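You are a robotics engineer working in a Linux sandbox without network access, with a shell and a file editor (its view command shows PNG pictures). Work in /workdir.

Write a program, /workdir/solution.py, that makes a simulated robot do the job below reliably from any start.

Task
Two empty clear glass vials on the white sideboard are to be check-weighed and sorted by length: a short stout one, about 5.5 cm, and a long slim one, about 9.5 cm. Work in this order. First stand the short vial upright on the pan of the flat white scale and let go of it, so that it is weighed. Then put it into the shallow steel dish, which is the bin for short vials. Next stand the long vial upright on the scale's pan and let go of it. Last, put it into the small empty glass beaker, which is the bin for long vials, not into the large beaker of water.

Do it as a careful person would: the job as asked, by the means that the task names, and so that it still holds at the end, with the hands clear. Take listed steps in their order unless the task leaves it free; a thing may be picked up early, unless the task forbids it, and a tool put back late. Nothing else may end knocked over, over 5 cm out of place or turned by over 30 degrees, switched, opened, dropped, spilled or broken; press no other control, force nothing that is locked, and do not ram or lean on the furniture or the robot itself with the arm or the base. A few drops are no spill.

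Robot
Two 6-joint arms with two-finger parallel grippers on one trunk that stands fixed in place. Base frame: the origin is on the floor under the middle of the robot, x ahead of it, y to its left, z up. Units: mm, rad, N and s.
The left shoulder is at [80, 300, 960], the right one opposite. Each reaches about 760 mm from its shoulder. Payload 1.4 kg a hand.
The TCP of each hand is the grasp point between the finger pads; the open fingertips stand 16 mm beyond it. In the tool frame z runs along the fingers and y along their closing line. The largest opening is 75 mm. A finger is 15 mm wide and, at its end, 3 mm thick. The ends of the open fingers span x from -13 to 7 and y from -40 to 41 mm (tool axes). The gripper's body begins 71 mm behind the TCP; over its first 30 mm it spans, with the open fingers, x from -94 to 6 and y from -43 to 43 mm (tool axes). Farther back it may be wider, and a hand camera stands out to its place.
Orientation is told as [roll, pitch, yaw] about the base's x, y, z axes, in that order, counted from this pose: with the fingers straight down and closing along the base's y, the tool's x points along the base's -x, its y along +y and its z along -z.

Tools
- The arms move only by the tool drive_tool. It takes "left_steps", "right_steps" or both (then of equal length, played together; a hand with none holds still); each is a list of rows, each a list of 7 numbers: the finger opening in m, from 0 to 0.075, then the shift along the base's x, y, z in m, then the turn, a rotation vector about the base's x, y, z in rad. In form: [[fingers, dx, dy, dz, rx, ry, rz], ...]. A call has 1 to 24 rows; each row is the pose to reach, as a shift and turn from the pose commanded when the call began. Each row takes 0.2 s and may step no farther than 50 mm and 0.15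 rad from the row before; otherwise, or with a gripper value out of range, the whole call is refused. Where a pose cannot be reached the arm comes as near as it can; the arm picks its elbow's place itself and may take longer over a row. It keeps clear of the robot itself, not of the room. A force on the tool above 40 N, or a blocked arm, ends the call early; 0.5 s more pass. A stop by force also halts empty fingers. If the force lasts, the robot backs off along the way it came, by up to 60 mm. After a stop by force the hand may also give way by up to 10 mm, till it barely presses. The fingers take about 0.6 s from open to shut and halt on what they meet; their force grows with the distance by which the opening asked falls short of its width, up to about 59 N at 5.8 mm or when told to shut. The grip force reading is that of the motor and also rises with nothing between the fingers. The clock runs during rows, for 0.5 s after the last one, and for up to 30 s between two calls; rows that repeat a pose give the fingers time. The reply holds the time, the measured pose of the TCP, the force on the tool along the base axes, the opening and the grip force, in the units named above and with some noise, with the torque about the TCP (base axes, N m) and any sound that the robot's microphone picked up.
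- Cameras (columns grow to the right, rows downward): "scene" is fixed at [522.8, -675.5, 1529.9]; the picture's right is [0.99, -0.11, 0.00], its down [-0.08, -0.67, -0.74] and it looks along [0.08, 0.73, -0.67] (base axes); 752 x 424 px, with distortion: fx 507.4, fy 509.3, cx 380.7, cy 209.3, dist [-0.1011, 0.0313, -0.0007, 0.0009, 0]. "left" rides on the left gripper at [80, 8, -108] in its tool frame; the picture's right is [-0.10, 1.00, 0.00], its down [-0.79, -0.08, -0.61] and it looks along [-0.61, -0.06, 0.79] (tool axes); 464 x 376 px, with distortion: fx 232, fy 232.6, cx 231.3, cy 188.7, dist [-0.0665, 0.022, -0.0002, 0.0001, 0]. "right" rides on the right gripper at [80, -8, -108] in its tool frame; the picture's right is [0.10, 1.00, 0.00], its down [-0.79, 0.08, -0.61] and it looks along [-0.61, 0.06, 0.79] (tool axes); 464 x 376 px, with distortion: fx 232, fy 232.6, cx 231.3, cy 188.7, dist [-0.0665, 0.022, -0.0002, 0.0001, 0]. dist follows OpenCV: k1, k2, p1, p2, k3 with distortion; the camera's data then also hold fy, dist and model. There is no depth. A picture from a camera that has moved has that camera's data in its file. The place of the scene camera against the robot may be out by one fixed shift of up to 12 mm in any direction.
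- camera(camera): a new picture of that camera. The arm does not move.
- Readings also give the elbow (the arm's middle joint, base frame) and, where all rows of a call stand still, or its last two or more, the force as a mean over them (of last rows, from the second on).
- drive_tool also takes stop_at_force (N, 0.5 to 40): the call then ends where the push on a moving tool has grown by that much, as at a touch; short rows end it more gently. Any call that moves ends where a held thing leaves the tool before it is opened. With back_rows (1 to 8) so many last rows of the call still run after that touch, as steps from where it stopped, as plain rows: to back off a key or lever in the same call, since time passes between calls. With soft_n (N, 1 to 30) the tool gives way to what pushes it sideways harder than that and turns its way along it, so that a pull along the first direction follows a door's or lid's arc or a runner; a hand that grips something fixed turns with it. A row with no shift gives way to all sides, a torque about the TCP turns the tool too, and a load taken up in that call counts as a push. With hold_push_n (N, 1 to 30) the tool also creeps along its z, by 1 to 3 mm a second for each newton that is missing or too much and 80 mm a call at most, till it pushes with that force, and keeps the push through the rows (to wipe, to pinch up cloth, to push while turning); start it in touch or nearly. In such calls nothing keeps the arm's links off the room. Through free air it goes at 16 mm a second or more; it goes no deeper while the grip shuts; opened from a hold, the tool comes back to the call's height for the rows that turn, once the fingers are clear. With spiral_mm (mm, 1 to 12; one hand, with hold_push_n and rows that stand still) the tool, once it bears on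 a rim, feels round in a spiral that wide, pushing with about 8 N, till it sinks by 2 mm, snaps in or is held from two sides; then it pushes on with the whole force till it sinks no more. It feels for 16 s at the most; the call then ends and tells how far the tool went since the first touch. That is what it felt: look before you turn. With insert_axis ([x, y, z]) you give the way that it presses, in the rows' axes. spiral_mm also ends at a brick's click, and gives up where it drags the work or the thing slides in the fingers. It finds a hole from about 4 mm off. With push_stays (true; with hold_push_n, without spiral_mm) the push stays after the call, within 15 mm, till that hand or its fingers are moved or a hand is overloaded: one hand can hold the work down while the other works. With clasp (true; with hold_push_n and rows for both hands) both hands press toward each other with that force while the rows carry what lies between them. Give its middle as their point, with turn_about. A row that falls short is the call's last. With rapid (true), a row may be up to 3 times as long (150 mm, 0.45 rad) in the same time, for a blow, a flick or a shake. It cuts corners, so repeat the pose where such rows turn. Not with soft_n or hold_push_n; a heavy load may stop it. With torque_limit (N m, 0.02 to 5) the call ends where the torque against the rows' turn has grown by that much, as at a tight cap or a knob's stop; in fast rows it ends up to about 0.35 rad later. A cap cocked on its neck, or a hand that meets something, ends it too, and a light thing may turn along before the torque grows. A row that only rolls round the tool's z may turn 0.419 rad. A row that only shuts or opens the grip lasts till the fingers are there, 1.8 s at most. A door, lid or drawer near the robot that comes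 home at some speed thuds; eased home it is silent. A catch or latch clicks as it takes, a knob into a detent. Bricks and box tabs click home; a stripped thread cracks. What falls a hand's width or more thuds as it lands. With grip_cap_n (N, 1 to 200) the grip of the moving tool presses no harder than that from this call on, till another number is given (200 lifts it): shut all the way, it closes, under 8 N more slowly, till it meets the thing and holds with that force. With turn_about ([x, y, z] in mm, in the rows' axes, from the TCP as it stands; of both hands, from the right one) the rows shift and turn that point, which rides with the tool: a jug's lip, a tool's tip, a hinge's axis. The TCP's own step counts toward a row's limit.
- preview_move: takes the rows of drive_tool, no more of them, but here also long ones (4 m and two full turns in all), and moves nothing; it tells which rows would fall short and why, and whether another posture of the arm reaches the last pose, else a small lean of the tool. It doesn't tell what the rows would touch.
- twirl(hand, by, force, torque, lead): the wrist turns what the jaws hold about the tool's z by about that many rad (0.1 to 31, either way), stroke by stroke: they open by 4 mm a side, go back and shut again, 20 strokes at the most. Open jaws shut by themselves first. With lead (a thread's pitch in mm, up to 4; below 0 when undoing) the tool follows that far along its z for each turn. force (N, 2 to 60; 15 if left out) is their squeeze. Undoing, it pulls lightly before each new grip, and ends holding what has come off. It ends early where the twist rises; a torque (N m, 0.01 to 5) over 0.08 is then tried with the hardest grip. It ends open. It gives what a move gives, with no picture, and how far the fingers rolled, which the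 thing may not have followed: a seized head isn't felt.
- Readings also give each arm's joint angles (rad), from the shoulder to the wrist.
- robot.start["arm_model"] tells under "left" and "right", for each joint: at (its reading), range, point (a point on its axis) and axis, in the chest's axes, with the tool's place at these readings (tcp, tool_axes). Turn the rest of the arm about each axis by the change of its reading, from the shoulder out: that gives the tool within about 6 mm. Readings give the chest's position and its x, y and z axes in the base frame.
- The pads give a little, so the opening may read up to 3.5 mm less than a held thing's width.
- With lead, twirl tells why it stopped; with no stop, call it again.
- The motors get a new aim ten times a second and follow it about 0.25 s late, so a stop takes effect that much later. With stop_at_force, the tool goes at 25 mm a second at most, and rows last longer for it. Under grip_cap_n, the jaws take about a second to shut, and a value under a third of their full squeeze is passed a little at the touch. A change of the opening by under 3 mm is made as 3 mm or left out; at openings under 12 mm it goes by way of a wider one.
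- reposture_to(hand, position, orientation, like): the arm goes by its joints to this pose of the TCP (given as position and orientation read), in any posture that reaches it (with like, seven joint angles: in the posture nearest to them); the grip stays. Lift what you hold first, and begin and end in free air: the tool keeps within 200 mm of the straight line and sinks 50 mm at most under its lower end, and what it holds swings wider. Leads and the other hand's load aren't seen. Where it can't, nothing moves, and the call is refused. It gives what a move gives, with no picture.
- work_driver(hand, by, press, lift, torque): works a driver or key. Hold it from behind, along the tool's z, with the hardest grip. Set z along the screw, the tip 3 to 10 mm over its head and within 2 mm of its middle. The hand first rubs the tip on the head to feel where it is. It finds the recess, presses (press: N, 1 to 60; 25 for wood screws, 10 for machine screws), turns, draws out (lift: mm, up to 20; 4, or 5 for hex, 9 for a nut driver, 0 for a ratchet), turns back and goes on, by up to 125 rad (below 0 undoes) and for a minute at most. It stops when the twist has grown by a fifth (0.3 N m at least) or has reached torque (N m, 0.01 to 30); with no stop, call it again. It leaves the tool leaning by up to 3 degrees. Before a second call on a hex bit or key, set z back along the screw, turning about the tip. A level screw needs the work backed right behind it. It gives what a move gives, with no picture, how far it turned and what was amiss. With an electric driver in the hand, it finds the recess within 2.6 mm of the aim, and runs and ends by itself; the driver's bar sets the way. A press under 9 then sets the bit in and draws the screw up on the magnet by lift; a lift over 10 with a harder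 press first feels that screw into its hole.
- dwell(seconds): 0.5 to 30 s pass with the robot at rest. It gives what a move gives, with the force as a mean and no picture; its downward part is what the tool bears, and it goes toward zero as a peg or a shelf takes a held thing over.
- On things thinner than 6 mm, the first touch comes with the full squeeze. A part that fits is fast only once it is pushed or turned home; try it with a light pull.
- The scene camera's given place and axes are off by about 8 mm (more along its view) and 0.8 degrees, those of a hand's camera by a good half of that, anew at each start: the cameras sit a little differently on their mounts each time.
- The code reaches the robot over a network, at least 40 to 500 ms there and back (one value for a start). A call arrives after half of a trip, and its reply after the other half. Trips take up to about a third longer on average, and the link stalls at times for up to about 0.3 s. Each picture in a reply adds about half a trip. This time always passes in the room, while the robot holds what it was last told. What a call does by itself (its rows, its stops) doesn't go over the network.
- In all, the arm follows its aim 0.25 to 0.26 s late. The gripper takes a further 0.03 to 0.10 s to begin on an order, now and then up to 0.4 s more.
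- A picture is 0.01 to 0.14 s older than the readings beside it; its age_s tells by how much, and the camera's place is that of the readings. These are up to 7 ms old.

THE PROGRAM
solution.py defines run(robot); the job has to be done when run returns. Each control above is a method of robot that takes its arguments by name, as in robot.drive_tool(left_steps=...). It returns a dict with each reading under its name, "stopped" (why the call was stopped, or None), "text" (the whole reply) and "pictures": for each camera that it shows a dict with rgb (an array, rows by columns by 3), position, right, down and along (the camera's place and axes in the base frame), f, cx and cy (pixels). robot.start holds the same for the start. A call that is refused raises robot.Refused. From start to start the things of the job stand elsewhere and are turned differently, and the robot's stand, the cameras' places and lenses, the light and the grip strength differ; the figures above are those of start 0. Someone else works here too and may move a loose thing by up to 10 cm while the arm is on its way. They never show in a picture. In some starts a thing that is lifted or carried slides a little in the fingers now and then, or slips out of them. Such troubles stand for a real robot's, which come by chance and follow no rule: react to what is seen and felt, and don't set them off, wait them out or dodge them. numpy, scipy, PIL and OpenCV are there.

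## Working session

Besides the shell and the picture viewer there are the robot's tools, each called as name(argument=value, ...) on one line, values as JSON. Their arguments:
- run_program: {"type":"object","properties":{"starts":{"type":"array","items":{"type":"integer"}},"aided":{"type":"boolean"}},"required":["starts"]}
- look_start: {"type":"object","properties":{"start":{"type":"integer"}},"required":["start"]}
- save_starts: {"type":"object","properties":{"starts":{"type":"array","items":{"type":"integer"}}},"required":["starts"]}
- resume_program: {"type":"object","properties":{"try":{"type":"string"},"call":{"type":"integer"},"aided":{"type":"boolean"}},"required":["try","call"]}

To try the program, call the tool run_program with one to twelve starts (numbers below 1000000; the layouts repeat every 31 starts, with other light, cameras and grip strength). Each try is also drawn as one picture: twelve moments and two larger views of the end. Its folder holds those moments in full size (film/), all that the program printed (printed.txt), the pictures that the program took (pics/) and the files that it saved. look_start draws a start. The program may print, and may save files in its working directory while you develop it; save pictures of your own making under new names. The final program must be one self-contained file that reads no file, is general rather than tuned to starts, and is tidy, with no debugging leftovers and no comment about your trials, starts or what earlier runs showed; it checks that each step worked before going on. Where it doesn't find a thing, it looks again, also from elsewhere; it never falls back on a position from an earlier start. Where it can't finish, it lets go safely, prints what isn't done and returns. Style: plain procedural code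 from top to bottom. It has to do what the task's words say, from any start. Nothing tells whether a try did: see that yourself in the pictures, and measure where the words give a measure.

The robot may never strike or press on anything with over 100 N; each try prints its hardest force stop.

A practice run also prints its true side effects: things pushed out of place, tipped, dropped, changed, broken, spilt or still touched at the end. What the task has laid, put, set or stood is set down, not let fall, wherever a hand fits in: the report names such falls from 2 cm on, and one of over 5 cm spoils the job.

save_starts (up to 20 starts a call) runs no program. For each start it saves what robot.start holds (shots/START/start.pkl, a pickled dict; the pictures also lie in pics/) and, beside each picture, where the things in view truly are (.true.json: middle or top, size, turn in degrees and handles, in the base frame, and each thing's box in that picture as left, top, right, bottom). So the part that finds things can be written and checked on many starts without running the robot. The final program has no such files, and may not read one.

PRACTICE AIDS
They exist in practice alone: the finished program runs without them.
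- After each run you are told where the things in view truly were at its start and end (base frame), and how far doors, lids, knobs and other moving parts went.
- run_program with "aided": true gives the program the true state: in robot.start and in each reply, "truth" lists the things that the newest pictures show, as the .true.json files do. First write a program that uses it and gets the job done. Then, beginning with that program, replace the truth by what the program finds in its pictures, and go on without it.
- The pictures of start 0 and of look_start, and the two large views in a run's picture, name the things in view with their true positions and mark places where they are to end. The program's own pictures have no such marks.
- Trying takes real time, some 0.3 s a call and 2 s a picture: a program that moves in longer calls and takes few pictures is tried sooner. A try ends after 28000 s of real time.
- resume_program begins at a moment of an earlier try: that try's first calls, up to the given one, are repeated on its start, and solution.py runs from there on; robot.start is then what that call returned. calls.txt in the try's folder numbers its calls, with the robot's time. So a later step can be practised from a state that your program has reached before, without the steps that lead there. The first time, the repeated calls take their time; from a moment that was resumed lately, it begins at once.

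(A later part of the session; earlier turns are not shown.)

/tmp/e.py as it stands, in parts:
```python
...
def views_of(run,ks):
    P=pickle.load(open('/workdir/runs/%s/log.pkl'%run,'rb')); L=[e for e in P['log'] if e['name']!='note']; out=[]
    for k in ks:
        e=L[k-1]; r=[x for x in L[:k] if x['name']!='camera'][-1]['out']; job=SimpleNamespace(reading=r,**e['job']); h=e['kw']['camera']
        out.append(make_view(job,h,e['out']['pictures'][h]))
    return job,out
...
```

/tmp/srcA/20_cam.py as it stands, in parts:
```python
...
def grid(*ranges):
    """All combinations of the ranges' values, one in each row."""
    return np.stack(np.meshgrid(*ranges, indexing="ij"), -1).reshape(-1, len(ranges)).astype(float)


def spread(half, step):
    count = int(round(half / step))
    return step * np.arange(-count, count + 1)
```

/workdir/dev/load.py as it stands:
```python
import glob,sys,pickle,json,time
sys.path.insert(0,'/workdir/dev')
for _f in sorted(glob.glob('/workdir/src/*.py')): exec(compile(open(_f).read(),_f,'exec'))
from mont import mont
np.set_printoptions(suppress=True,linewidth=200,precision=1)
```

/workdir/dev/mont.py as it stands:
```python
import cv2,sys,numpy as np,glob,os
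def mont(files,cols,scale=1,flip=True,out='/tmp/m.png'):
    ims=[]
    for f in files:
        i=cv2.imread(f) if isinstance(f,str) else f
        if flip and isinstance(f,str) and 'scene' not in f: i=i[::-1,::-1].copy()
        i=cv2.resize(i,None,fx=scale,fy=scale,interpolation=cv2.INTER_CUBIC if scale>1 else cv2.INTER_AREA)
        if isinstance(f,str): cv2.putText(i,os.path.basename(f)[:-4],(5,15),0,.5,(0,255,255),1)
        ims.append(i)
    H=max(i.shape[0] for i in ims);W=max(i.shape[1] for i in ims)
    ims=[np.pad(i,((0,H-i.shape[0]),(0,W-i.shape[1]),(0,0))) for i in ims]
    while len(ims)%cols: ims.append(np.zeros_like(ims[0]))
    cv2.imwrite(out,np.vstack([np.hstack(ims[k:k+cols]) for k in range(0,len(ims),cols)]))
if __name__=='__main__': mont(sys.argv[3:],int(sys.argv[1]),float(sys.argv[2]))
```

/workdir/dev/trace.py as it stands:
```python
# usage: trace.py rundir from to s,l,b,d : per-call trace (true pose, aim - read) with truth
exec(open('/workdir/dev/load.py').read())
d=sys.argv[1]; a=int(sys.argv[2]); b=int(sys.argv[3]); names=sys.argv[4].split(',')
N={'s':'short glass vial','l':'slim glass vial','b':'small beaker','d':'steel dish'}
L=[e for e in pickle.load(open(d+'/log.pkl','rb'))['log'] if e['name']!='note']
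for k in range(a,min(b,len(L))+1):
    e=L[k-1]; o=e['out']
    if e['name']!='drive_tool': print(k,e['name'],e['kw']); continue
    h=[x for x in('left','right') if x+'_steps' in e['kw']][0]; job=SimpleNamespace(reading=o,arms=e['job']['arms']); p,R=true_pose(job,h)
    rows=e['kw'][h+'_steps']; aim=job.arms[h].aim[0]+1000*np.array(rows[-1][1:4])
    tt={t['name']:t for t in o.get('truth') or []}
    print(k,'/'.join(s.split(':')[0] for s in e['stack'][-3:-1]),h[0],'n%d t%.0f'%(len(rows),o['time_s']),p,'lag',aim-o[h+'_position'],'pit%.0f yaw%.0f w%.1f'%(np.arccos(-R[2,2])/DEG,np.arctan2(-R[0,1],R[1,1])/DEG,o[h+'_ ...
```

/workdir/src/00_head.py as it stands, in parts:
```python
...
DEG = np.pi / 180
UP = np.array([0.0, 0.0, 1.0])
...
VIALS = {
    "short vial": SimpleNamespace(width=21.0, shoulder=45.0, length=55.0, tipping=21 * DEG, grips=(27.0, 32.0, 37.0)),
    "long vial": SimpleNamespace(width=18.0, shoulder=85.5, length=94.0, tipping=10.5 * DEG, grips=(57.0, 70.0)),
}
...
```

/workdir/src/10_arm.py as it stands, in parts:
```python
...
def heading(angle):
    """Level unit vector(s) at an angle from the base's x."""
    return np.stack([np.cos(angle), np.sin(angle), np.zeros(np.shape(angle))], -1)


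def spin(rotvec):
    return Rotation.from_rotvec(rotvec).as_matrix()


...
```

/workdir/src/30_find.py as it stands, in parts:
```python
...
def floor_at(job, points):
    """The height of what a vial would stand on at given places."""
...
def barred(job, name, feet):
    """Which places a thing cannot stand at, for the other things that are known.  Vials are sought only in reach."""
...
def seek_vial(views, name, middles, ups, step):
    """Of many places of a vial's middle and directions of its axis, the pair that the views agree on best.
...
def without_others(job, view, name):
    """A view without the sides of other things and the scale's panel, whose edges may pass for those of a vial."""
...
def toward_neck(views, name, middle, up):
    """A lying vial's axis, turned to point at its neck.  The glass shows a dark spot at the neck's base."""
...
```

resume_program(try="020_start57", call=165, aided=true)

```text
start 57: the program ran to its end; ended at 447 s after 66 calls; force stops 0; side effects: none; picture: runs/027_start57/film.png
truly, at the start (base frame, mm): short glass vial middle [535.0, 40.0, 827.0], turned 59.0 degrees; kitchen scale pan top [698.0, -70.0, 818.0], turned -90.0 degrees; return dish top [706.0, 138.0, 804.0], turned 99.0 degrees; slim glass vial middle [546.0, -61.0, 847.0], turned 86.0 degrees; small beaker middle [626.0, -288.0, 836.0], turned 110.0 degrees; kitchen scale tare button middle [594.0, -125.0, 819.0], slid to -0.0 (shut 0.0, open 2.0); cleaner lid middle [696.0, 400.0, 918.0], turned to -0.0 degrees (shut 0.0, open 105.0); ultrasonic cleaner middle [700.0, 400.0, 857.0], turned -90.0 degrees; stock bottle cap middle [730.0, -390.0, 918.0], turned -90.0 degrees; citrus stock bottle middle [730.0, -390.0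, 862.0], turned -90.0 degrees; steel dish middle [706.0, 138.0, 811.0], turned 99.0 degrees; kitchen scale middle [680.0, -70.0, 809.0], turned -90.0 degrees; stock bottle cap middle [730.0, -490.0, 918.0], turned -90.0 degrees; amber stock bottle middle [730.0, -490.0, 862.0], turned -90.0 degrees; large beaker middle [650.0, 590.0, 862.0], turned -90.0 degrees
truly, at the end (base frame, mm): short glass vial middle [706.0, 41.0, 811.0], turned -168.0 degrees; kitchen scale pan top [698.0, -70.0, 818.0], turned -90.0 degrees; return dish top [706.0, 139.0, 804.0], turned 98.0 degrees; slim glass vial middle [546.0, -61.0, 847.0], turned 86.0 degrees; small beaker middle [626.0, -288.0, 836.0], turned 110.0 degrees; cleaner lid middle [696.0, 400.0, 918.0], turned to -0.0 degrees (shut 0.0, open 105.0); ultrasonic cleaner middle [700.0, 400.0, 857.0], turned -90.0 degrees; stock bottle cap middle [730.0, -390.0, 918.0], turned -90.0 degrees; kitchen scale tare button middle [594.0, -125.0, 819.0], slid to -0.0 (shut 0.0, open 2.0); stock bottle cap middle [730.0, -490.0, 918.0], turned -90.0 degrees; citrus stock bottle middle [730.0, -390.0, 862.0], turned -90.0 degrees; amber stock bottle middle [730.0, -490.0, 862.0], turned -90.0 degrees; steel dish middle [706.0, 139.0, 811.0], turned 98.0 degrees
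truly, parts that move: kitchen scale tare button slides from 0 (shut) to 2 (open) mm: -0 at the start, -0 to -0 on the way, -0 at the end; cleaner lid turns from 0 (shut) to 105 (open) degrees: -0 at the start, -0 to -0 on the way, -0 at the end; top sideboard drawer slides from 0 (shut) to 308 (open) mm: 0 at the start, 0 to 0 on the way, 0 at the end; cleaner start button slides from 0 (shut) to 2 (open) mm: -0 at the start, -0 to -0 on the way, -0 at the end
result False
```

```bash
cd /workdir; cat dev/says.py; python3 dev/says.py 026_start64 . | cut -c1-170 | tail -40; echo ------; python3 dev/says.py 027_start57 . | cut -c1-170 | tail -30
```

```text
# usage: nt.py RUN REGEX : notes with call numbers
import sys,re,pickle
from types import SimpleNamespace
P=pickle.load(open('/workdir/runs/%s/log.pkl'%sys.argv[1],'rb')); k=0
for e in P['log']:
    if e['name']!='note': k+=1
    elif re.match(sys.argv[2],e['fn']): print(k,e['text'].replace(' vial','')[:130],[(n[0],v.round(1).tolist()) for n,v in e['job']['things'].items() if n in('short vial','long vial') and e['fn']=='find_vial' and n in e['args']] or '', 'L' if e['fn']=='find_vial' and e['job']['lying'] else '')
82 close_on right short -> None   
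84 take  -> None   
84 plan_transfer short scale -> {cost=1.94 hand=left pitch=0.87 foot=[24.5 -0.  20.6] stance=[628.2 -10.8 818.    0.   -0.5  75.    0  
85 travel right -> True   
86 travel left -> True   
87 search scale -> ([630.2 -25.3   0. ] 0.74)   
87 search scale -> ([628.7 -22.3   0. ] 0.73)   
87 pin_down scale -> ([628.7 -22.3   0. ] 0.73)   
87 search scale -> ([630.2 -23.8   0. ] 0.71)   
87 pin_down scale -> ([630.2 -23.8   0. ] 0.71)   
87 relocate scale -> True   
87 spot left scale -> True   
88 travel left -> True   
90 travel left -> True   
91 find_vial short -> 0.46  [('s', [620.2, -25.3, 0.0])] 
91 examine left short -> True   
91 plan_transfer short scale -> {cost=2.23 hand=left pitch=0.94 foot=[25.9 -0.  18.8] stance=[620.2 -25.3 818.    0.   -0.5  75.    0  
92 travel left -> True   
93 sight short -> ([-2.  -3.2 -0. ] 0.46)   
95 sight short -> ([ 0.8  1.3 -0. ] 0.44)   
96 settle left -> [-0.8  0.5  2.7]   
98 measure_shoulder  -> 21.0   
99 close_on left short -> {hand=left width=20.1 pitch=0.94 foot=[23.5  0.  17.6]}   
99 take  -> {hand=left width=20.1 pitch=0.94 foot=[23.5  0.  17.6]}   
100 measure_shoulder  -> 21.0   
100 update_grip  -> None   
100 plan_setting scale -> ([628.7 -22.3 818.    0.   -0.3  52.    0.3] 1.3)   
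101 travel left -> True   
102 travel right -> True   
104 measure_shoulder  -> 21.0   
104 update_grip  -> None   
104 measure_lean  -> 0.96   
104 update_lean  -> None   
104 hover scale -> [628.7 -22.3 818.    0.   -0.3  52.    0.3]   
108 feel_down left -> True   
109 measure_lean  -> 0.96   
111 set_down scale -> True   
113 sight short -> ([-1.1 -2.8  0. ] 0.33)   
113 is_at left short scale -> True   
113 transfer short scale -> True 22s  
------
35 travel right -> True   
37 travel right -> True   
39 travel right -> True   
39 find_vial short -> 0.15 4s [('s', [706.5, 40.5, 0.0])] L
40 travel left -> True   
42 travel left -> True   
43 find_vial short -> 0.06  [('s', [679.5, 40.5, 0.0])] 
44 travel left -> True   
46 travel left -> True   
47 find_vial short -> 0.09  [('s', [688.5, 43.0, 0.0])] 
48 travel left -> True   
48 find_vial short -> -0.01 4s [('s', [711.5, 82.0, 0.0])] 
49 travel left -> True   
51 travel left -> True   
52 find_vial short -> 0.11  [('s', [689.0, 38.0, 0.0])] 
53 travel left -> True   
55 travel left -> True   
56 find_vial short -> 0.09  [('s', [686.5, 43.0, 0.0])] 
57 travel left -> True   
57 find_vial short -> -0.0 4s [('s', [709.0, 217.5, -1.4])] L
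58 travel left -> True   
60 travel left -> True   
61 find_vial short -> 0.02  [('s', [830.5, 317.5, 0.2])] L
62 travel left -> True   
64 travel left -> True   
65 find_vial short -> 0.02  [('s', [828.5, 248.5, 0.0])] 
66 travel left -> True   
66 find_vial short -> -0.05 3s [('s', [626.5, 33.5, 0.0])] 
66 examine left short -> False 25s  
66 transfer short dish -> False 31s  
```

```bash
cd /workdir; python3 dev/says.py 026_start64 'find_vial|rake|plan_raking|stand_up|sight_lying|examine|plan_lying|close_on|transfer' | cut -c1-190 | head -30; echo ------; python3 dev/says.py 027_start57 'find_vial|rake|plan_raking|stand_up|sight_lying|examine|plan_lying|close_on|transfer' | cut -c1-190 | head -12; cat dev/show.py | head -30
```

```text
7 find_vial short -> 0.2  [('s', [653.0, 87.7, 2.4])] L
7 examine left short -> True   
7 plan_lying short -> (None [ 3.1  0.7 38.2 46.  12.1] False)   
7 plan_raking short -> {hand=left cost=19.0 shift=[-19.2  16.1   0. ]}   
9 sight_lying short -> ([-2.  -2.3  0. ] 0.26)   
13 rake short -> True   
13 stand_up short -> True   
19 find_vial short -> 0.28  [('s', [631.9, 97.5, -1.4])] L
19 examine left short -> True   
19 plan_lying short -> (left [ 0.5  0.7 18.  75.  12.6] False)   
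21 sight_lying short -> ([0.8 0.1 0. ] 0.31)   
31 close_on left short -> {hand=left width=20.5 pitch=2.29 foot=[ 17.6   0.  -11.1]}   
40 stand_up short -> True 3s  
47 find_vial short -> 0.28  [('s', [502.4, 183.5, -1.8])] L
47 examine left short -> True   
47 plan_lying short -> (left [ 0.  -0.7 27.  75.   0. ] True)   
50 sight_lying short -> ([-6.7  1.8 -0. ] 0.27)   
59 close_on left short -> {hand=left width=20.5 pitch=0.89 foot=[16.4  0.  21.5]}   
71 stand_up short -> True   
77 find_vial short -> 0.48  [('s', [632.4, -18.8, 0.0])] 
77 examine right short -> True   
82 close_on right short -> None   
91 find_vial short -> 0.46  [('s', [620.2, -25.3, 0.0])] 
91 examine left short -> True   
99 close_on left short -> {hand=left width=20.1 pitch=0.94 foot=[23.5  0.  17.6]}   
113 transfer short scale -> True 22s  
------
7 find_vial short -> 0.11  [('s', [692.5, 38.0, 0.0])] 
11 find_vial short -> 0.14  [('s', [686.5, 43.0, 0.0])] 
11 examine left short -> True 2s  
20 find_vial short -> 0.14  [('s', [685.0, 40.5, 0.0])] 
24 find_vial short -> 0.09  [('s', [688.0, 44.5, 0.0])] 
39 find_vial short -> 0.15 4s [('s', [706.5, 40.5, 0.0])] L
43 find_vial short -> 0.06  [('s', [679.5, 40.5, 0.0])] 
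47 find_vial short -> 0.09  [('s', [688.5, 43.0, 0.0])] 
48 find_vial short -> -0.01 4s [('s', [711.5, 82.0, 0.0])] 
52 find_vial short -> 0.11  [('s', [689.0, 38.0, 0.0])] 
56 find_vial short -> 0.09  [('s', [686.5, 43.0, 0.0])] 
57 find_vial short -> -0.0 4s [('s', [709.0, 217.5, -1.4])] L
# usage: show.py COLS SCALE rundir:k ...   (k = call index as in trace.py)
import pickle,sys,cv2
sys.path.insert(0,'/workdir/dev')
from mont import mont
ims=[];C={}
for a in sys.argv[3:]:
    d,ks=a.split(':')
    if d not in C: C={d:[e for e in pickle.load(open('/workdir/runs/'+d+'/log.pkl','rb'))['log'] if e['name']!='note']}
    for k in ks.split(','):
        e=C[d][int(k)-1]; c=e['kw']['camera']; i=e['out']['pictures'][c]['rgb'][...,::-1]
        i=(i[::-1,::-1] if c!='scene' else i).copy(); cv2.putText(i,d.split('start')[1]+':'+k+c[0],(5,15),0,.5,(0,255,255),1); ims.append(i)
mont(ims,int(sys.argv[1]),float(sys.argv[2]))
```

```bash
cd /workdir; cat src/00_head.py; sed -n 150,359p src/30_find.py
```

```text
"""Check-weigh two glass vials and sort them by length.

The hand cameras survey the sideboard, which also calibrates each hand.  Every vial is then taken
from the side, stood on the scale, let go, taken again and set into its bin.  Lengths are in mm and
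angles in rad; places are in the base frame unless a comment says otherwise.
"""
import re
from types import SimpleNamespace

import cv2
import numpy as np
from scipy import ndimage
from scipy.optimize import least_squares
from scipy.spatial.transform import Rotation

DEG = np.pi / 180
UP = np.array([0.0, 0.0, 1.0])
HANDS = ("left", "right")
OTHER = {"left": "right", "right": "left"}
SIDE = {"left": 1, "right": -1}

# The furniture and the things on it.
TABLE_Z, TABLE_DEPTH = 800.0, 412.0
FRONT_NEAREST, FRONT_FARTHEST = 400.0, 620.0  # the range in which the sideboard's front edge is sought
PAN_Z, PAN_AHEAD = 818.0, 18.0
DISH_FLOOR_Z, DISH_RIM_Z = 804.0, 822.0
BEAKER_FLOOR_Z, BEAKER_RIM_Z, BEAKER_RADIUS = 803.0, 872.0, 25.5
VIALS = {
    "short vial": SimpleNamespace(width=21.0, shoulder=45.0, length=55.0, tipping=21 * DEG, grips=(27.0, 32.0, 37.0)),
    "long vial": SimpleNamespace(width=18.0, shoulder=85.5, length=94.0, tipping=10.5 * DEG, grips=(57.0, 70.0)),
}
STEPS = (("short vial", "scale"), ("short vial", "dish"), ("long vial", "scale"), ("long vial", "beaker"))
# Upright prisms that the hands keep clear of: half length, half width, rounding, top.
SHAPES = {
    "scale": (92, 67, 18, PAN_Z + 2),
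    "cleaner": (66, 90, 12, 925),
    "bottle": (0, 0, 31, 927),
    "second bottle": (0, 0, 31, 927),
    "dish": (70, 50, 0, DISH_RIM_Z),
    "beaker": (0, 0, 30, BEAKER_RIM_Z),
    "long vial": (0, 0, 13, TABLE_Z + 94),
    "short vial": (0, 0, 15, TABLE_Z + 55),
}
CLUTTER = {"bottle", "second bottle"}  # against these, clear glass is hard to make out

# The arm.
SHOULDER_Z, UPPER_ARM, FOREARM, ELBOW_BEND, WRIST_LINK = 960.0, 264.0, 252.2, 0.2402, 73.9
WRIST_IN_TOOL = np.array([-43.5, 0.0, -166.5])
FINGERTIP = np.array([7.0, 0.0, 13.0])  # the lower edge of the shut fingers' ends, in the tool's axes
JOINT_LOW = np.array([-2.5, -1.53, 0.03, -1.53, -1.53, -2.05])
JOINT_HIGH = np.array([2.5, 2.05, 3.05, 1.53, 1.53, 2.05])
JOINT_SAG = np.array([0.0, 0.75, 1.0, 0.0, 0.0, 0.0]) * DEG  # how far the joints usually lie from their readings
JOINT_SCATTER = np.array([0.6, 0.4, 0.5, 3.5, 3.5, 3.5]) * DEG
FINGERS_DOWN = np.diag([-1.0, 1.0, -1.0])
CAMERA_LEVEL = 52.4 * DEG  # the pitch at which a hand camera looks level
FARTHEST_GRIP = 785.0  # from the foot of an arm
WIDE_OPEN, NARROW_OPEN = 75.0, 52.0
GRIP_FORCE = 25
STAND_OFF = 55.0
LIFT = 26.0  # how far a carried vial's foot stays above what it is taken from or brought to
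RAKE_GAP = 12.0  # how far beside a lying vial the fingertips come down to push it
IMPOSSIBLE = 100.0

def barred(job, name, feet):
    """Which places a thing cannot stand at, for the other things that are known.  Vials are sought only in reach."""
    taken = (feet[:, 0] < job.front) | (feet[:, 0] > job.front + TABLE_DEPTH)
    if name in VIALS:
        taken |= np.min([np.linalg.norm((feet - arm_foot(hand))[:, :2], axis=1) for hand in HANDS], 0) > FARTHEST_GRIP
    for other in job.things.keys() - {name} - (set() if name in VIALS else VIALS.keys()):
        gap = outline_gap(feet, prism_of(job, other))
        inside = gap < min(SHAPES[name][:2]) + SHAPES[name][2] - 10
        if name in VIALS and other == "dish":
            inside &= gap > -8
        elif name in VIALS and other == "scale":
            inside &= (gap > -8) | on_panel(job, feet)
        taken |= inside
    return taken


def search(job, views, name, xs, ys, yaws=(0.0,)):
    """Where on a grid the views agree best on an upright thing: its x, y and yaw, and how clear it is there."""
    feet = grid(xs, ys, [TABLE_Z])
    if name in VIALS:
        feet[:, 2] = floor_at(job, feet)
    taken, best = barred(job, name, feet), (None, -np.inf)
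    for yaw in yaws:
        scores = np.array([clarity(view, name, feet, xs[1] - xs[0], yaw) for view in views])
        clear = scores[:, 0].reshape(-1, len(xs), len(ys))
        if len(views) > 1:
            clear = (clear + ndimage.maximum_filter(clear, (1, 3, 3))) / 2
        total = np.where(taken, -1, clear.sum(0).ravel() / (0.7 * scores[:, 1].sum(0) + 0.3 * len(views)))
        if total.max() > best[1]:
            best = (np.r_[feet[total.argmax(), :2], yaw], total.max())
    return best


def possible_yaws(name):
    return np.arange(0, 180, 9) * DEG if name == "dish" else (0.0,)


def find(job, views, name):
    """Seek a thing all over the sideboard.  Tells whether it was found."""
    thing = looks(name)
    place, score = search(job, views, name, job.front + np.arange(0, TABLE_DEPTH - 15, thing.step),
                          spread(700, thing.step), possible_yaws(name))
    if score > thing.sure:
        job.things[name] = place
    return score > thing.sure


def pin_down(job, views, name, place):
    """A thing's exact place near a rough one, and how clear it is there."""
    x, y, yaw = place
    return search(job, views, name, x + spread(13.5, 1.5), y + spread(13.5, 1.5),
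                  (0.0,) if looks(name).round else yaw + spread(8 * DEG, 2 * DEG))


def relocate(job, views, name):
    """Seek a thing at and around its last place, as it may have been moved.  Tells whether it was found."""
    thing, last = looks(name), job.things[name]
    around, _ = search(job, views, name, last[0] + spread(125, thing.step), last[1] + spread(125, thing.step),
                       possible_yaws(name))
    place, score = pin_down(job, views, name, last)
    elsewhere, other_score = pin_down(job, views, name, around)
    if other_score > score + 0.05:
        place, score = elsewhere, other_score
    if score > thing.sure:
        job.things[name] = place
    return score > thing.sure


def seek_vial(views, name, middles, ups, step):
    """Of many places of a vial's middle and directions of its axis, the pair that the views agree on best.

    With them comes how clear the vial is there.
    """
    finds = []
    for up in ups:
        axis = middles + np.array([-0.5, -0.3, 0, 0.3])[:, None, None] * VIALS[name].length * up
        clear, seen = np.sum([clarity(view, name, axis[0], step, up=up)
                              * np.minimum(1.5 * sample(view.free, project(view, axis[1:])).mean(0), 1)
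                              for view in views], 0)
        scores = clear / (0.7 * seen + 0.3 * len(views))
        finds.append((middles[scores.argmax()], up, scores.max()))
    return max(finds, key=lambda find: find[2])


def without_others(job, view, name):
    """A view without the sides of other things and the scale's panel, whose edges may pass for those of a vial."""
    free, ways = np.ones_like(view.free), heading((np.arange(0, 361, 15) + 7) * DEG)
    for other in job.things.keys() - {name}:
        x, y, yaw, half_length, half_width, rounding, top = prism_of(job, other)
        ring = [x, y, 0] + (np.sign(ways) * [half_length, half_width, 0] + (rounding + 3) * ways) @ spin(yaw * UP).T
        low, high = (project(view, ring + height * UP) for height in (TABLE_Z, top))
        for side in np.stack([low[:-1], low[1:], high[1:], high[:-1]], 1):
            cv2.fillConvexPoly(free, np.int32(side), 0)
    x, y, yaw = job.things["scale"]
    panel = [x, y, PAN_Z] + np.array([[-105, -80, 0], [-70, -80, 0], [-70, 40, 0], [-105, 40, 0]]) @ spin(yaw * UP).T
    cv2.fillConvexPoly(free, np.int32(project(view, panel)), 0)
    return SimpleNamespace(**{**vars(view), "free": view.free * cv2.erode(free, np.ones((7, 7)))})


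def toward_neck(views, name, middle, up):
    """A lying vial's axis, turned to point at its neck.  The glass shows a dark spot at the neck's base."""
    length, dark = VIALS[name].length, 0
    along = spread(length / 2 + 8, 0.5)
    for view in views:
        pixels = project(view, middle + spread(7, 0.5)[:, None, None] * np.cross(UP, up) + along[:, None] * up)
        strip = sample(view.light, pixels)
        dark += ((ndimage.grey_closing(strip, (1, 21)) - strip) * sample(view.free, pixels)).mean(0)
    return up if along[(ndimage.gaussian_filter1d(dark, 6) * (abs(along) > 0.15 * length)).argmax()] > 0 else -up


def find_vial(job, views, name, spots, step):
    """Seek a vial at spots a step apart, standing or lying, and note where it seems to be.  Gives how clear it is."""
    vial, masked = VIALS[name], [without_others(job, view, name) for view in views]
    spots, near = spots[~barred(job, name, spots)], grid(spread(9, 1.5), spread(9, 1.5), [0])
    spots[:, 2] = floor_at(job, spots)
    standing, _, _ = seek_vial(masked, name, spots + vial.length / 2 * UP, [UP], step)
    standing, _, standing_score = seek_vial(views, name, standing + near, [UP], 2)
    lying, up, _ = seek_vial(masked, name, spots + vial.width / 2 * UP, heading(np.arange(0, 360, 15) * DEG), step)
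    ups = spin(np.outer(spread(10 * DEG, 5 * DEG), UP)) @ toward_neck(masked, name, lying, up)
    lying, up, lying_score = seek_vial(masked, name, lying + near, ups, 2)
    lying_score = (lying_score + seek_vial(views, name, lying[None], [up], 2)[2]) / 2
    if lying_score > standing_score + 0.02:
        job.things[name], job.lying = np.r_[lying[:2], np.arctan2(up[1], up[0])], {name}
        return lying_score
    job.things[name], job.lying = standing * [1, 1, 0], set()
    return standing_score


def in_bin(job, view, name, target):
    """Whether a view from above shows a vial standing in the dish, or standing or leaning in the beaker."""
    if not relocate(job, [view], target):
        return False
    x, y, yaw = job.things[target]
    half_length, half_width, lean = (50, 32, 0) if target == "dish" else (14, 14, 21 * DEG)
    middles = grid(spread(half_length, 2), spread(half_width, 2), [VIALS[name].length / 2]) @ spin(yaw * UP).T
    ups = spin(grid(spread(lean, 5 * DEG), spread(lean, 5 * DEG), [0])) @ UP
    return seek_vial([view], name, middles + [x, y, floor_at(job, job.things[target])], ups, 1)[2] > looks(name).sure


def sight(job, view, name):
    """From a level look at a vial close by: how far it stands aside of its place, and how clear it is there."""
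    foot = foot_of(job, name)
    shifts = grid([0], spread(12, 0.75), spread(6, 1.5)) @ spin(bearing(view.eye, foot) * UP).T
    clear, seen = clarity(view, name, foot + shifts, 1)
    scores = clear / (0.7 * seen + 0.3) - 0.0003 * (shifts ** 2).sum(1)
    return shifts[scores.argmax()] * [1, 1, 0], scores.max()


def sight_lying(job, view, name):
    """From above a lying vial: how far it lies aside of its place, and how clear it is there."""
    place, across = job.things[name], heading(job.things[name][2] + np.pi / 2)
    middle = foot_of(job, name) + VIALS[name].width / 2 * UP
    ups = heading(place[2] + grid([0, np.pi], spread(10 * DEG, 5 * DEG)).sum(1))
    found, _, score = seek_vial([view], name, middle + grid(spread(9, 1.5), spread(9, 1.5), [0]), ups, 2)
    return ((found - middle) @ across) * across, score


def foot_of(job, name):
    return np.r_[job.things[name][:2], floor_at(job, job.things[name])]


def tool_plane(pitch):
    """The directions ahead and up, in the axes of a tool that is raised by a pitch."""
    return np.array([upright_in_tool(pitch + np.pi / 2), upright_in_tool(pitch)])


def measure_lean(job, held, view):
    """From a view from the side: the tool's pitch at which the held vial is upright.

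    The vial's edges run along and across its axis, so they add up best when the picture is averaged in these
    directions.  The farther the vial has slid in the fingers, the more it may have turned.
    """
    position, axes = true_pose(job, held.hand)
    width, foot = int(VIALS[held.name].width / 0.75), held.foot @ upright_in_tool(held.pitch)
    leans, aheads, heights = spread(40 * DEG, DEG), spread(33, 0.75), np.arange(min(foot, -20) - 6, -4, 0.75)
    planes = np.array([tool_plane(held.pitch + lean) for lean in leans]) @ axes.T
    pixels = project(view, position + grid(aheads, heights) @ planes).reshape(len(leans), len(aheads), -1, 2)
    light = np.where(sample(view.free, pixels) > 0.99, sample(view.light, pixels), np.nan)
    sides, ends = light[:, 2:, 8:] - light[:, :-2, 8:], light[:, 1:-1, 2:28] - light[:, 1:-1, :26]
    if not np.isfinite(sides).any():
        return held.pitch
    soft = 5 * np.nanmedian(abs(sides)) + 0.005
    along = np.nansum(np.tanh(sides / soft), 2) ** 2 / (np.isfinite(sides).sum(2) + 5)
    across = ndimage.uniform_filter1d(np.nan_to_num(np.tanh(ends / soft)), width, axis=1) ** 2
    strengths = ndimage.uniform_filter1d(along, width + 8, axis=1) + 0.3 * width * across.mean(2)
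    belief = 0.5 + 0.5 * np.exp(-(leans / ((8 + 2 * max(held.first_foot - foot - 3, 0)) * DEG)) ** 2)
    return held.pitch + leans[((strengths[:, abs(aheads[1:-1]) < 18].max(1) + 0.5) * belief).argmax()]


def measure_shoulder(job, held, view, lowest):
    """From the hand's own view: how far above the TCP the held vial's shoulder is, at most 'lowest' lower than before.

    It shows between the fingers as a thin dark line, with upright lines below it and nothing above the neck.
    """
    def mean_over(values, start, end):
        return np.roll(ndimage.uniform_filter1d(values, 2 * (end - start) + 1), -start - end)

    position, axes = true_pose(job, held.hand)
    ahead, up = tool_plane(held.pitch)
    heights = np.arange(-32, 70, 0.5)
    points = (held.foot @ ahead) * ahead + heights[:, None, None] * up + spread(8, 0.5)[:, None] * [0, 1, 0]
    strip = sample(view.light, project(view, position + points @ axes.T))
    level, upright = (np.tanh((ndimage.grey_closing(strip, size) - strip) / 0.4)[:, 6:-6].mean(1)
                      for size in ((15, 1), (1, 9)))
    body, above = mean_over(upright, -12, 8), mean_over(level + upright, 14, 20)
    scores = mean_over(level, -1, 1) * np.tanh(body / 0.1) + 1.5 * body - 0.7 * above
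    slides = held.foot @ up + held.shoulder - heights
    scores += 0.2 * np.exp(-(slides / 5) ** 2)
    return heights[np.where((slides > -12) & (slides < lowest) & (heights > -18), scores, -np.inf).argmax()]
```

```bash
cd /workdir; python3 dev/show.py 3 1.3 027_start57:5,7,9,11,41,43 ; cat /tmp/e.py; sed -n 1,149p src/30_find.py
```

```text
exec(open('/workdir/dev/load.py').read())
np.set_printoptions(precision=2)
def views_of(run,ks):
    P=pickle.load(open('/workdir/runs/%s/log.pkl'%run,'rb')); L=[e for e in P['log'] if e['name']!='note']; out=[]
    for k in ks:
        e=L[k-1]; r=[x for x in L[:k] if x['name']!='camera'][-1]['out']; job=SimpleNamespace(reading=r,**e['job']); h=e['kw']['camera']
        out.append(make_view(job,h,e['out']['pictures'][h]))
    return job,out
if __name__=='__main__':
  job,V=views_of('023_start57',[45,47,49,51]); name='short vial'; mid=np.array([706,41,810.5]); near=grid(spread(9,1.5),spread(9,1.5),[0])
  ups=heading(np.r_[spread(15,5),180+spread(15,5)]*DEG+12*DEG); ims=[]
  for v in V:
    m=without_others(job,v,name)
    for w in (v,m):
        p,u,s=seek_vial([w],name,mid+near,ups,2); c,seen=clarity(w,name,(p-27.5*u)[None],2,up=u); print(p,u,'%.2f'%s,c,seen,end=' | ')
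    print('dist %.0f'%np.linalg.norm(v.eye-mid))
    im=v.picture['rgb'][...,::-1].copy(); im[m.free<.5]//=2; c=project(v,mid).astype(int); ims.append(im[c[1]-40:c[1]+40,c[0]-40:c[0]+40][::-1,::-1])
  mont(ims,4,4)
# ---------------------------------------------------------------- finding things by their outlines

def outline(rows, image, soft=None, calm=0.5, blunt=1.0, facing=UP):
    """An outline whose inside is lower in one of a view's images by 'soft' or more, and whose outside is calm.

    A row holds a point, its outward normal and its weight.  'blunt' widens the tolerance, and 'facing' is the
    normal of the outline's plane.
    """
    points, normals, weights = np.split(np.array(rows, np.float32), [3, 6], axis=1)
    return SimpleNamespace(points=points, normals=normals, tangents=np.float32(np.cross(facing, normals)),
                           weights=weights[:, 0] / weights.clip(0).sum(), image=image, soft=soft, calm=calm,
                           blunt=blunt)


def rectangle_rows(half_length, half_width, height, count, x=0.0):
    shares = np.linspace(-0.8, 0.8, count)
    return [row for side in (-1, 1) for share in shares
            for row in ([x + side * half_length, share * half_width, height, side, 0, 0, 1],
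                        [x + share * half_length, side * half_width, height, 0, side, 0, 1])]


def side_rows(radius, heights, weight=1.0):
    return [[0, side * radius, height, 0, side, 0, weight] for side in (-1, 1) for height in heights]


def end_rows(radius, height, shares, way, weight=1.0):
    """Points on the upper (way 1) or the lower (way -1) arc of a column's silhouette."""
    return [[way * radius * np.sqrt(1 - share ** 2), side * share * radius, height, 0.6 * way, 0, 0.8 * way, weight]
            for side in (-1, 1) for share in shares]


def column_rows(radius, bottom, top):
    return (side_rows(radius, np.linspace(bottom + 3, top - 3, 7))
            + end_rows(radius, top, (0.2, 0.6), 1) + end_rows(radius, bottom, (0.2, 0.6), -1))


def vial_rows(vial, radius):
    return (side_rows(radius, np.linspace(8, vial.shoulder - 2, 8), 1.25)
            + end_rows(radius, vial.shoulder + 1, (0.7, 0.88), 1, 1.5) + end_rows(radius, 1, (0.45,), -1, 0.5)
            + side_rows(5, vial.length - np.array([0, 3])) + end_rows(5, vial.length + 1, (0.4,), 1, 1.5))


def streak_rows(vial):
    """Lines along a vial's axis count for it within the glass, and against it beside and above the glass."""
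    heights, above = np.linspace(10, vial.shoulder - 5, 5), vial.length + np.array([7, 11])
    return (side_rows(0.2 * vial.width, heights) + side_rows(0.52 * vial.width, heights)
            + side_rows(1.15 * vial.width, heights, -1.4) + side_rows(0.4 * vial.width, above, -1.5))


def looks(name, doubt=np.inf):
    """How a thing looks: its cues, each a list of outlines of which the best counts.

    With them come the step of a search for it and the score from which a find is sure.  Heights count from
    what the thing stands on.  The outlines of round things are silhouettes, with x away from the camera.
    Finer cues are added where its place is in little doubt.
    """
    if name in VIALS:
        # A square vial is wider when a corner faces the camera.  The room that it refracts makes it busy and warm.
        vial = VIALS[name]
        widths = vial.width * np.array([1.02, 1.2, 1.38] if doubt <= 2 else [1.2])
        body = column_rows(0.55 * vial.width, 2, vial.length - 3)
        cues, step, sure = [[outline(vial_rows(vial, width / 2), "light", 0.06) for width in widths],
                            [outline(body, "plainness", 0.012, blunt=2.4)],
                            [outline(body, "greenness", 0.03, blunt=2.4)]], 4, 0.18
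        if doubt <= 1:
            cues.append([outline(streak_rows(vial), "edges", blunt=0, facing=heading(0.0))])
    elif name == "scale":
        turns = heading(np.arange(8) * np.pi / 4)
        button = np.c_[[-86, -55, 19.7] + 9.5 * turns, turns, np.ones(8)]
        cues, step, sure = [[outline(rectangle_rows(12, 30, 18.3, 3, -85), "redness", 0.06, 0.3, 1.5)],
                            [outline(button, "light", 0.6, 0.3, 1.5)]], 3, 0.4
    elif name == "dish":
        rim_and_foot = rectangle_rows(70, 50, DISH_RIM_Z - TABLE_Z, 6) + rectangle_rows(69, 49, 2, 3)
        cues, step, sure = [[outline(rim_and_foot, "edges")]], 7, 0.55
    elif name == "beaker":
        glass = column_rows(BEAKER_RADIUS, 0, BEAKER_RIM_Z - TABLE_Z)
        cues, step, sure = [[outline(glass, "redness", 0.03, blunt=2)]], 5, 0.35
    elif name == "cleaner":
        cues, step, sure = [[outline(rectangle_rows(64, 88, 120, 5), "redness", 0.12, 0.3, 1.3)]], 7, 0.2
    else:
        bottle_cap = column_rows(20, 109, 127)
        cues, step, sure = [[outline(bottle_cap, "light", 0.8, 0.3)]], 6, 0.2
    return SimpleNamespace(cues=cues, step=step, sure=sure, round=name not in ("scale", "dish", "cleaner"))


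def match(view, shape, feet, frames, reach):
    """For an outline stood at many places: how clearly it shows, and what share of it is in sight.

    'frames' holds its axes at each place, in rows, and 'reach' the tolerance there in pixels.
    """
    local = shape.points.copy()
    local[:, 0] *= np.sign((view.eye - feet.mean(0)) @ frames[0, 2] - local[:, 2])
    points, normals = feet[:, None] + local @ frames, shape.normals @ frames
    pixels = project(view, points)
    outward = project(view, points + normals) - pixels
    outward *= shape.blunt * reach[:, None, None] / np.maximum(np.linalg.norm(outward, axis=-1, keepdims=True), 1e-6)
    probes = [pixels + steps * outward for steps in (-0.7, 1.0, 2.6)]
    inside, outside, beyond = (sample(getattr(view, shape.image), probe) for probe in probes)
    seen = (sample(view.free, probes[0]) > 0.99) & (sample(view.free, probes[2]) > 0.99)
    clear = np.tanh((outside - inside) / shape.soft) - shape.calm * np.tanh(abs(beyond - outside) / shape.soft)
    return (clear * seen) @ shape.weights, seen @ shape.weights


def match_edges(view, shape, feet, frames, reach):
    """The same for straight edges, whichever of their sides is the darker one."""
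    points = feet[:, None] + shape.points @ frames
    pixels = project(view, points)
    along = project(view, points + shape.tangents @ frames[0]) - pixels
    along /= np.maximum(np.linalg.norm(along, axis=-1, keepdims=True), 1e-6)
    across = along[..., ::-1] * [-1, 1] * reach[:, None, None]
    twice = along[..., 1] ** 2 - along[..., 0] ** 2, -2 * along[..., 0] * along[..., 1]
    clear = np.max([sum(sample(part, pixels + steps * across) * share for part, share in zip(view.edges, twice))
                    for steps in {-0.5 * shape.blunt, 0, 0.5 * shape.blunt}], 0)
    seen = sample(view.free, pixels) > 0.99
    return (clear * seen) @ shape.weights, seen @ shape.weights.clip(0)


def clarity(view, name, feet, step, yaw=0.0, up=UP):
    """How clearly a thing shows at each of many places a step apart, and what share of it is in sight."""
    thing, rays = looks(name, step), feet - view.eye
    side = np.cross(up, rays if thing.round else np.tile(heading(yaw), (len(feet), 1)))
    side /= np.linalg.norm(side, axis=1, keepdims=True)
    frames = np.float32(np.stack([np.cross(side, up), side, np.tile(up, (len(feet), 1))], 1))
    reach = np.float32(np.maximum(1.3, view.picture["f"] * max(1.4, 0.7 * step) / np.linalg.norm(rays, axis=1)))
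    feet = np.float32(feet)
    return np.mean([np.max([(match_edges if shape.image == "edges" else match)(view, shape, feet, frames, reach)
                            for shape in cue], 0) for cue in thing.cues], 0)


def prism_of(job, name):
    if name in job.lying:
        return np.r_[job.things[name], VIALS[name].length / 2, VIALS[name].width / 2, 2, TABLE_Z + VIALS[name].width]
    return np.r_[job.things[name], SHAPES[name]]


def floor_at(job, points):
    """The height of what a vial would stand on at given places."""
    floors = np.full(np.shape(points)[:-1], TABLE_Z)
    for name, floor in (("scale", PAN_Z), ("dish", DISH_FLOOR_Z), ("beaker", BEAKER_FLOOR_Z)):
        if name in job.things:
            floors = np.where(outline_gap(points, prism_of(job, name)) < 0, floor, floors)
    return floors


def on_panel(job, points):
    """Which places lie on or just beside the part of the scale that holds its display and button."""
    scale = prism_of(job, "scale")
    return (outline_gap(points, scale) < 15) & ((points - scale[:3]) @ heading(scale[2]) < -55)
```

View /tmp/m.png

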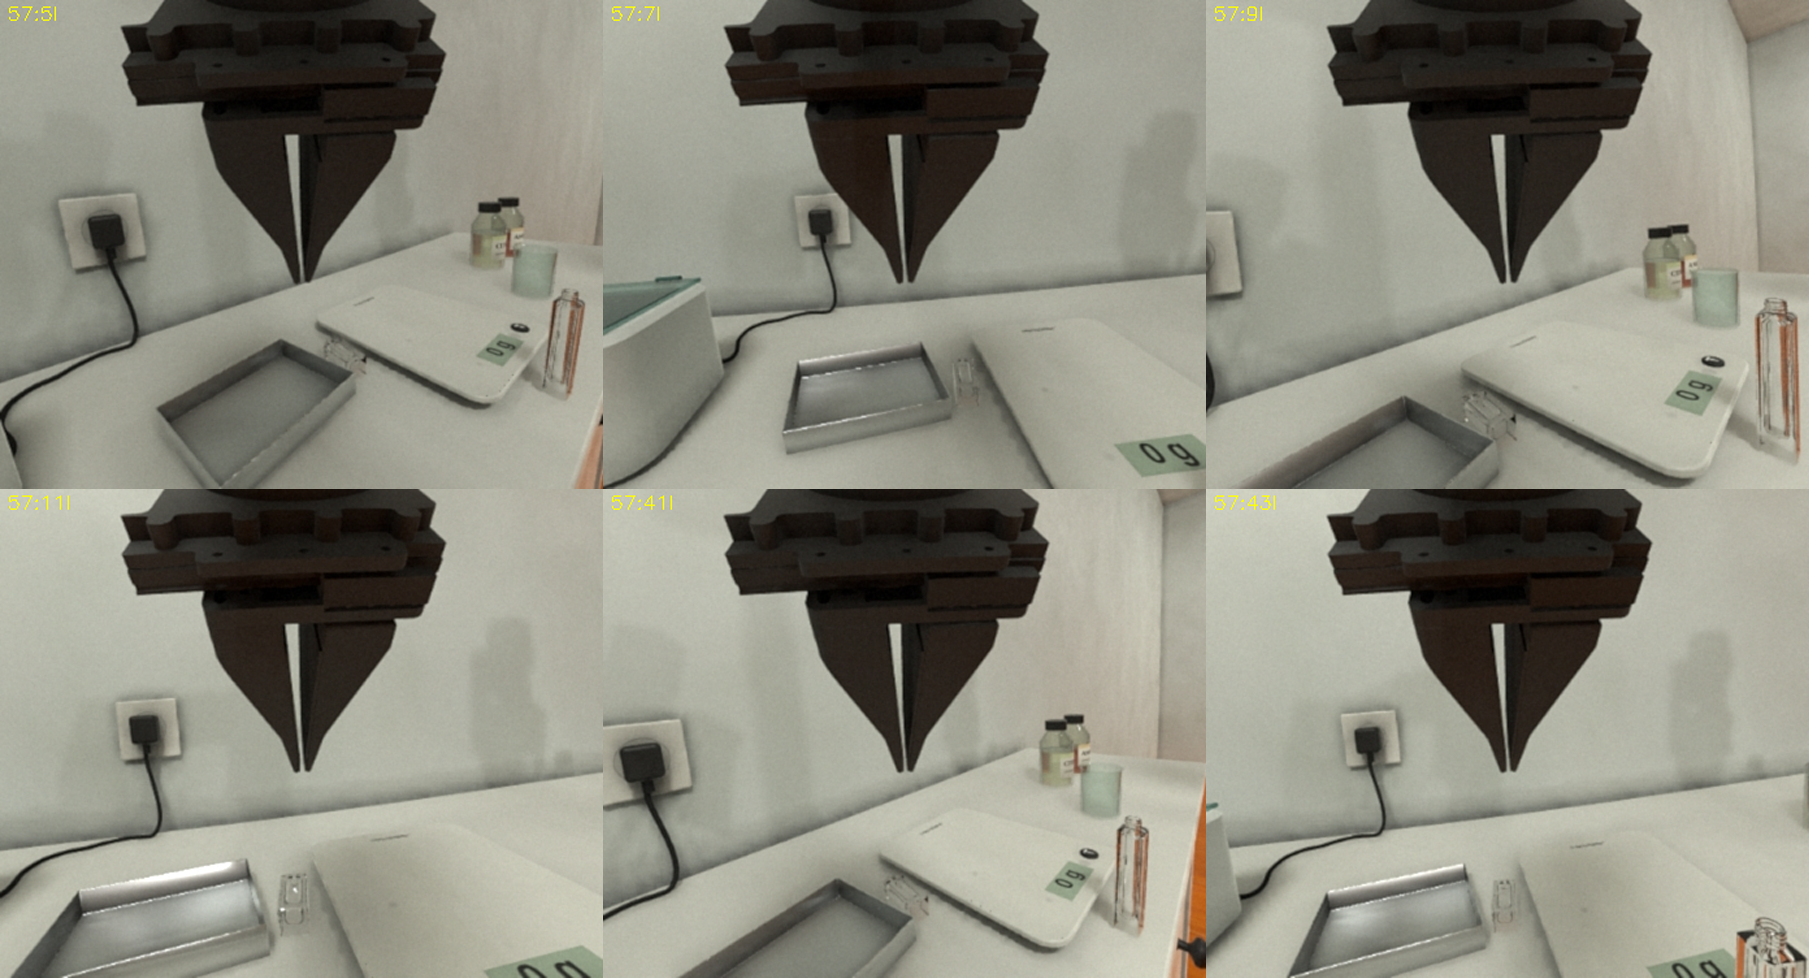

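```bash
cd /workdir; cat > /tmp/e2.py <<'EOF'
exec(open('/tmp/e.py').read().split("if __name__")[0])
job,V=views_of('027_start57',[5,7,9,11,41,43,45,47]); name='short vial'; mid=np.array([706,41,810.5]); near=grid(spread(9,1.5),spread(9,1.5),[0])
ups=heading(np.r_[spread(15,5),180+spread(15,5)]*DEG+12*DEG)
M=[without_others(job,v,name) for v in V]
for ks in ([0],[1],[2],[3],[4],[5],[6],[7],[0,1],[2,3],[4,5],[6,7],[0,1,2,3],[4,5,6,7]):
    o=[]
    for W in (V,M):
        p,u,s=seek_vial([W[k] for k in ks],name,mid+near,ups,2); o.append('%s %.2f'%(p[:2],s))
    p,u,s=seek_vial([V[k] for k in ks],name,np.array([687,41,827.5])+near,[UP],2); o.append('stand %s %.2f'%(p[:2],s))
    print(ks,' | '.join(o))
EOF
python3 /tmp/e2.py
```

```text
[0] [709.   33.5] 0.22 | [704.5  41. ] 0.19 | stand [688.5  42.5] 0.11
[1] [704.5  38. ] 0.14 | [700.  38.] 0.27 | stand [687.  38.] 0.19
[2] [707.5  32. ] 0.12 | [701.5  48.5] 0.26 | stand [688.5  44. ] 0.17
[3] [700.   42.5] 0.29 | [701.5  38. ] 0.27 | stand [687.   42.5] 0.18
[4] [712.  32.] 0.09 | [704.5  39.5] 0.25 | stand [688.5  39.5] 0.14
[5] [703.  41.] 0.28 | [701.5  38. ] 0.28 | stand [687.   42.5] 0.18
[6] [707.5  32. ] 0.14 | [703.  44.] 0.20 | stand [682.5  48.5] 0.09
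[7] [701.5  41. ] 0.27 | [710.5  38. ] 0.24 | stand [687.   42.5] 0.14
[0, 1] [704.5  38. ] 0.11 | [700.  38.] 0.18 | stand [693.  38.] 0.11
[2, 3] [703.  41.] 0.16 | [703.  41.] 0.22 | stand [687.   42.5] 0.13
[4, 5] [703.  41.] 0.16 | [703.   39.5] 0.25 | stand [687.  41.] 0.14
[6, 7] [704.5  41. ] 0.12 | [701.5  42.5] 0.20 | stand [687.   42.5] 0.08
[0, 1, 2, 3] [703.  41.] 0.08 | [701.5  42.5] 0.19 | stand [688.5  42.5] 0.09
[4, 5, 6, 7] [703.  41.] 0.14 | [703.  41.] 0.21 | stand [687.   42.5] 0.10
```

```bash
cd /workdir; cat > /tmp/e3.py <<'EOF'
exec(open('/tmp/e.py').read().split("if __name__")[0])
name='short vial'; vial=VIALS[name]; near=grid(spread(9,1.5),spread(9,1.5),[0])
for ks,last,reach in (([5,7],[680,60,0],120),([9,11],[692,38,0],60),([41,43],[706,40,0],120),([45,47],[680,40,0],60)):
    job,views=views_of('027_start57',ks); step=reach/30
    spots=np.array(last,float)+grid(spread(reach,step),spread(reach,step),[0]); masked=[without_others(job,v,name) for v in views]
    spots=spots[~barred(job,name,spots)]; spots[:,2]=floor_at(job,spots)
    lying,up,s=seek_vial(masked,name,spots+vial.width/2*UP,heading(np.arange(0,360,15)*DEG),step); print('coarse',lying,up,'%.2f'%s)
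    t=toward_neck(masked,name,lying,up); ups=spin(np.outer(spread(10*DEG,5*DEG),UP))@t
    lying,up,s=seek_vial(masked,name,lying+near,ups,2); print('  fine',lying,up,'%.2f raw %.2f'%(s,seek_vial(views,name,lying[None],[up],2)[2]))
    lying,up,s=seek_vial(masked,name,lying+near,-ups,2); print('  flip',lying,up,'%.2f raw %.2f'%(s,seek_vial(views,name,lying[None],[up],2)[2]))
EOF
python3 /tmp/e3.py; cat dev/evalfind.py | head -70
```

```text
coarse [704.   40.  810.5] [-1.  0.  0.] 0.19
  fine [704.   41.5 810.5] [0.98 0.17 0.  ] 0.14 raw -0.05
  flip [704.   37.  810.5] [-1.    0.09 -0.  ] 0.21 raw 0.11
coarse [704.   42.  810.5] [-0.97  0.26  0.  ] 0.23
  fine [713.   36.  810.5] [ 0.94 -0.34  0.  ] 0.08 raw -0.10
  flip [704.   42.  810.5] [-0.97  0.26 -0.  ] 0.23 raw 0.06
coarse [702.   40.  810.5] [-0.97  0.26  0.  ] 0.24
  fine [705.   40.  810.5] [ 0.91 -0.42  0.  ] 0.14 raw -0.08
  flip [703.5  43.  810.5] [-0.98  0.17 -0.  ] 0.27 raw 0.10
coarse [706.   40.  810.5] [-1.  0.  0.] 0.18
  fine [701.5  44.5 810.5] [1.   0.09 0.  ] 0.01 raw -0.03
  flip [701.5  41.5 810.5] [-1.    0.09 -0.  ] 0.22 raw 0.13
# usage: evalfind.py SRC sight,spot,survey,exam,bin : true / false score summaries
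import sys
exec(open('/workdir/dev/load.py').read().replace('/workdir/src/',sys.argv[1]+'/'))
TN={'short vial':'short glass vial','long vial':'slim glass vial'}
what=sys.argv[2].split(','); ld=lambda n:pickle.load(open('/tmp/%s.pkl'%n,'rb'))
def rep(label,rows):
    tags=[r[0] for r in rows]; T,F,D=np.array([r[1:] for r in rows],float).T; f=lambda x:' '.join('%.2f'%y for y in x)
    print(label,len(rows),'true',f(np.nanpercentile(T,[0,2,10,50])),'| false',f(np.nanpercentile(F,[50,90,98,100])),'| margin',f(np.sort(T-F)[:4]),'| err',f(np.nanpercentile(D,[50,90,100])),'| worst',tags[np.nanargmin(T)],tags[np.nanargmax(F)],'%.0fs'%(time.time()-t0),flush=True)
def scores(views,name,feet,step):
    sc=np.array([clarity(v,name,feet,step) for v in views]); return sc[:,0].sum(0)/(.7*sc[:,1].sum(0)+.3*len(views))
if 'sight' in what:
    rows=[];t0=time.time()
    for s in ld('sights'):
        f=foot_of(s['job'],s['name'])
        if s['tilt']>5 or s['run']=='009_8' or np.linalg.norm((f-s['true'])[:2])>16: continue
        v=make_view(s['job'],s['hand'],s['picture']); F=spin(bearing(v.eye,f)*UP); a,sc=sight(s['job'],v,s['name'])
        sh=grid([0],np.r_[-70:-26:1.5,26:70:1.5],spread(6,3)); rows.append(('%s:%d'%(s['run'],s['k']),sc,scores([v],s['name'],f+sh@F.T,1).max(),abs(((f+a-s['true'])@F)[1])))
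    rep('sight',rows)
if 'spot' in what:
    rows=[];t0=time.time()
    for s in ld('spots'):
        if s['tilt']>5: continue
        job,name=s['shot'][0],s['name']; v=make_view(*s['shot']); p,sc=pin_down(job,[v],name,s['true']*[1,1,0])
        feet=job.things[name]*[1,1,0]+grid(spread(124,4),spread(124,4),[0]); feet=feet[~barred(job,name,feet)]; feet[:,2]=floor_at(job,feet)
        d=(feet-s['true'])@spin(bearing(v.eye,s['true'])*UP); feet=feet[(abs(d[:,1])>22)|(abs(d[:,0])>90)]
        rows.append((s['tag'],sc,scores([v],name,feet,4).max(),np.linalg.norm((p-s['true'])[:2])))
    rep('spot',rows)
if 'survey' in what:
    rows=[];t0=time.time()
    for s in ld('surveys'):
        views=[make_view(*x) for x in s['shots'][:6]]; job=s['shots'][0][0]
        for name in ('long vial','short vial'):
            keep=dict(job.things); job.things={k:v for k,v in keep.items() if k not in VIALS}; true=np.array(s['T'][TN[name]]['centre'],float)
            if name=='short vial': job.things['long vial']=keep['long vial']
            p,sc=search(job,views,name,true[0]+spread(16,4),true[1]+spread(16,4))
            job.things['short vial' if name=='long vial' else 'dish0']=true*[1,1,0]; SHAPES['dish0']=(0,0,25,900); 
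            if name=='long vial': job.things['dish0']=true*[1,1,0]; del job.things['short vial']
            fl=search(job,views,name,job.front+np.arange(0,TABLE_DEPTH-15,4),spread(700,4))[1]; job.things=keep
            rows.append((s['tag']+name[0],sc,fl,np.linalg.norm((p-true)[:2])))
    rep('survey',rows)
if 'bin' in what:
    for b in ('dish','beaker'):
        rows=[];t0=time.time(); keep=seek_vial; got=[]
        def seek_vial(*a): r=keep(*a); got.append(r[2]); return r
        for s in ld('bins'):
            if s['bin']!=b: continue
            got.clear(); in_bin(s['shot'][0],make_view(*s['shot']),s['name'],b); sc=got[-1] if got else np.nan
            rows.append((s['tag'],sc if s['inside'] else np.nan,np.nan if s['inside'] else sc,0))
        seek_vial=keep; rep(b,rows)
if 'exam' in what:
    t0=time.time(); bad=[];up=[];ly=[]
    for e in ld('exams'):
        job,name=e['job'],e['name']; last=job.things[name]*[1,1,0]
        if np.linalg.norm((last-e['true'])[:2])>120 or e['true'][2]<790 or 130<e['tilt']: continue
        sc=find_vial(job,[make_view(*s) for s in e['shots']],name,last+grid(spread(120,4),spread(120,4),[0])); d=np.linalg.norm((job.things[name]-e['true'])[:2])
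        if bool(job.lying)!=(e['tilt']>45) or d>13 or sc<looks(name).sure: bad.append('%s:%d%s%s %.2f@%.0f'%(e['run'],e['k'],'L' if e['tilt']>45 else 'U','l' if job.lying else 'u',sc,d))
        else: (ly if job.lying else up).append(sc)
    print('exam up',np.sort(up)[:3].round(2).tolist(),'lying',np.sort(ly)[:4].round(2).tolist(),len(up),len(ly),'bad',bad,'%.0fs'%(time.time()-t0))
```

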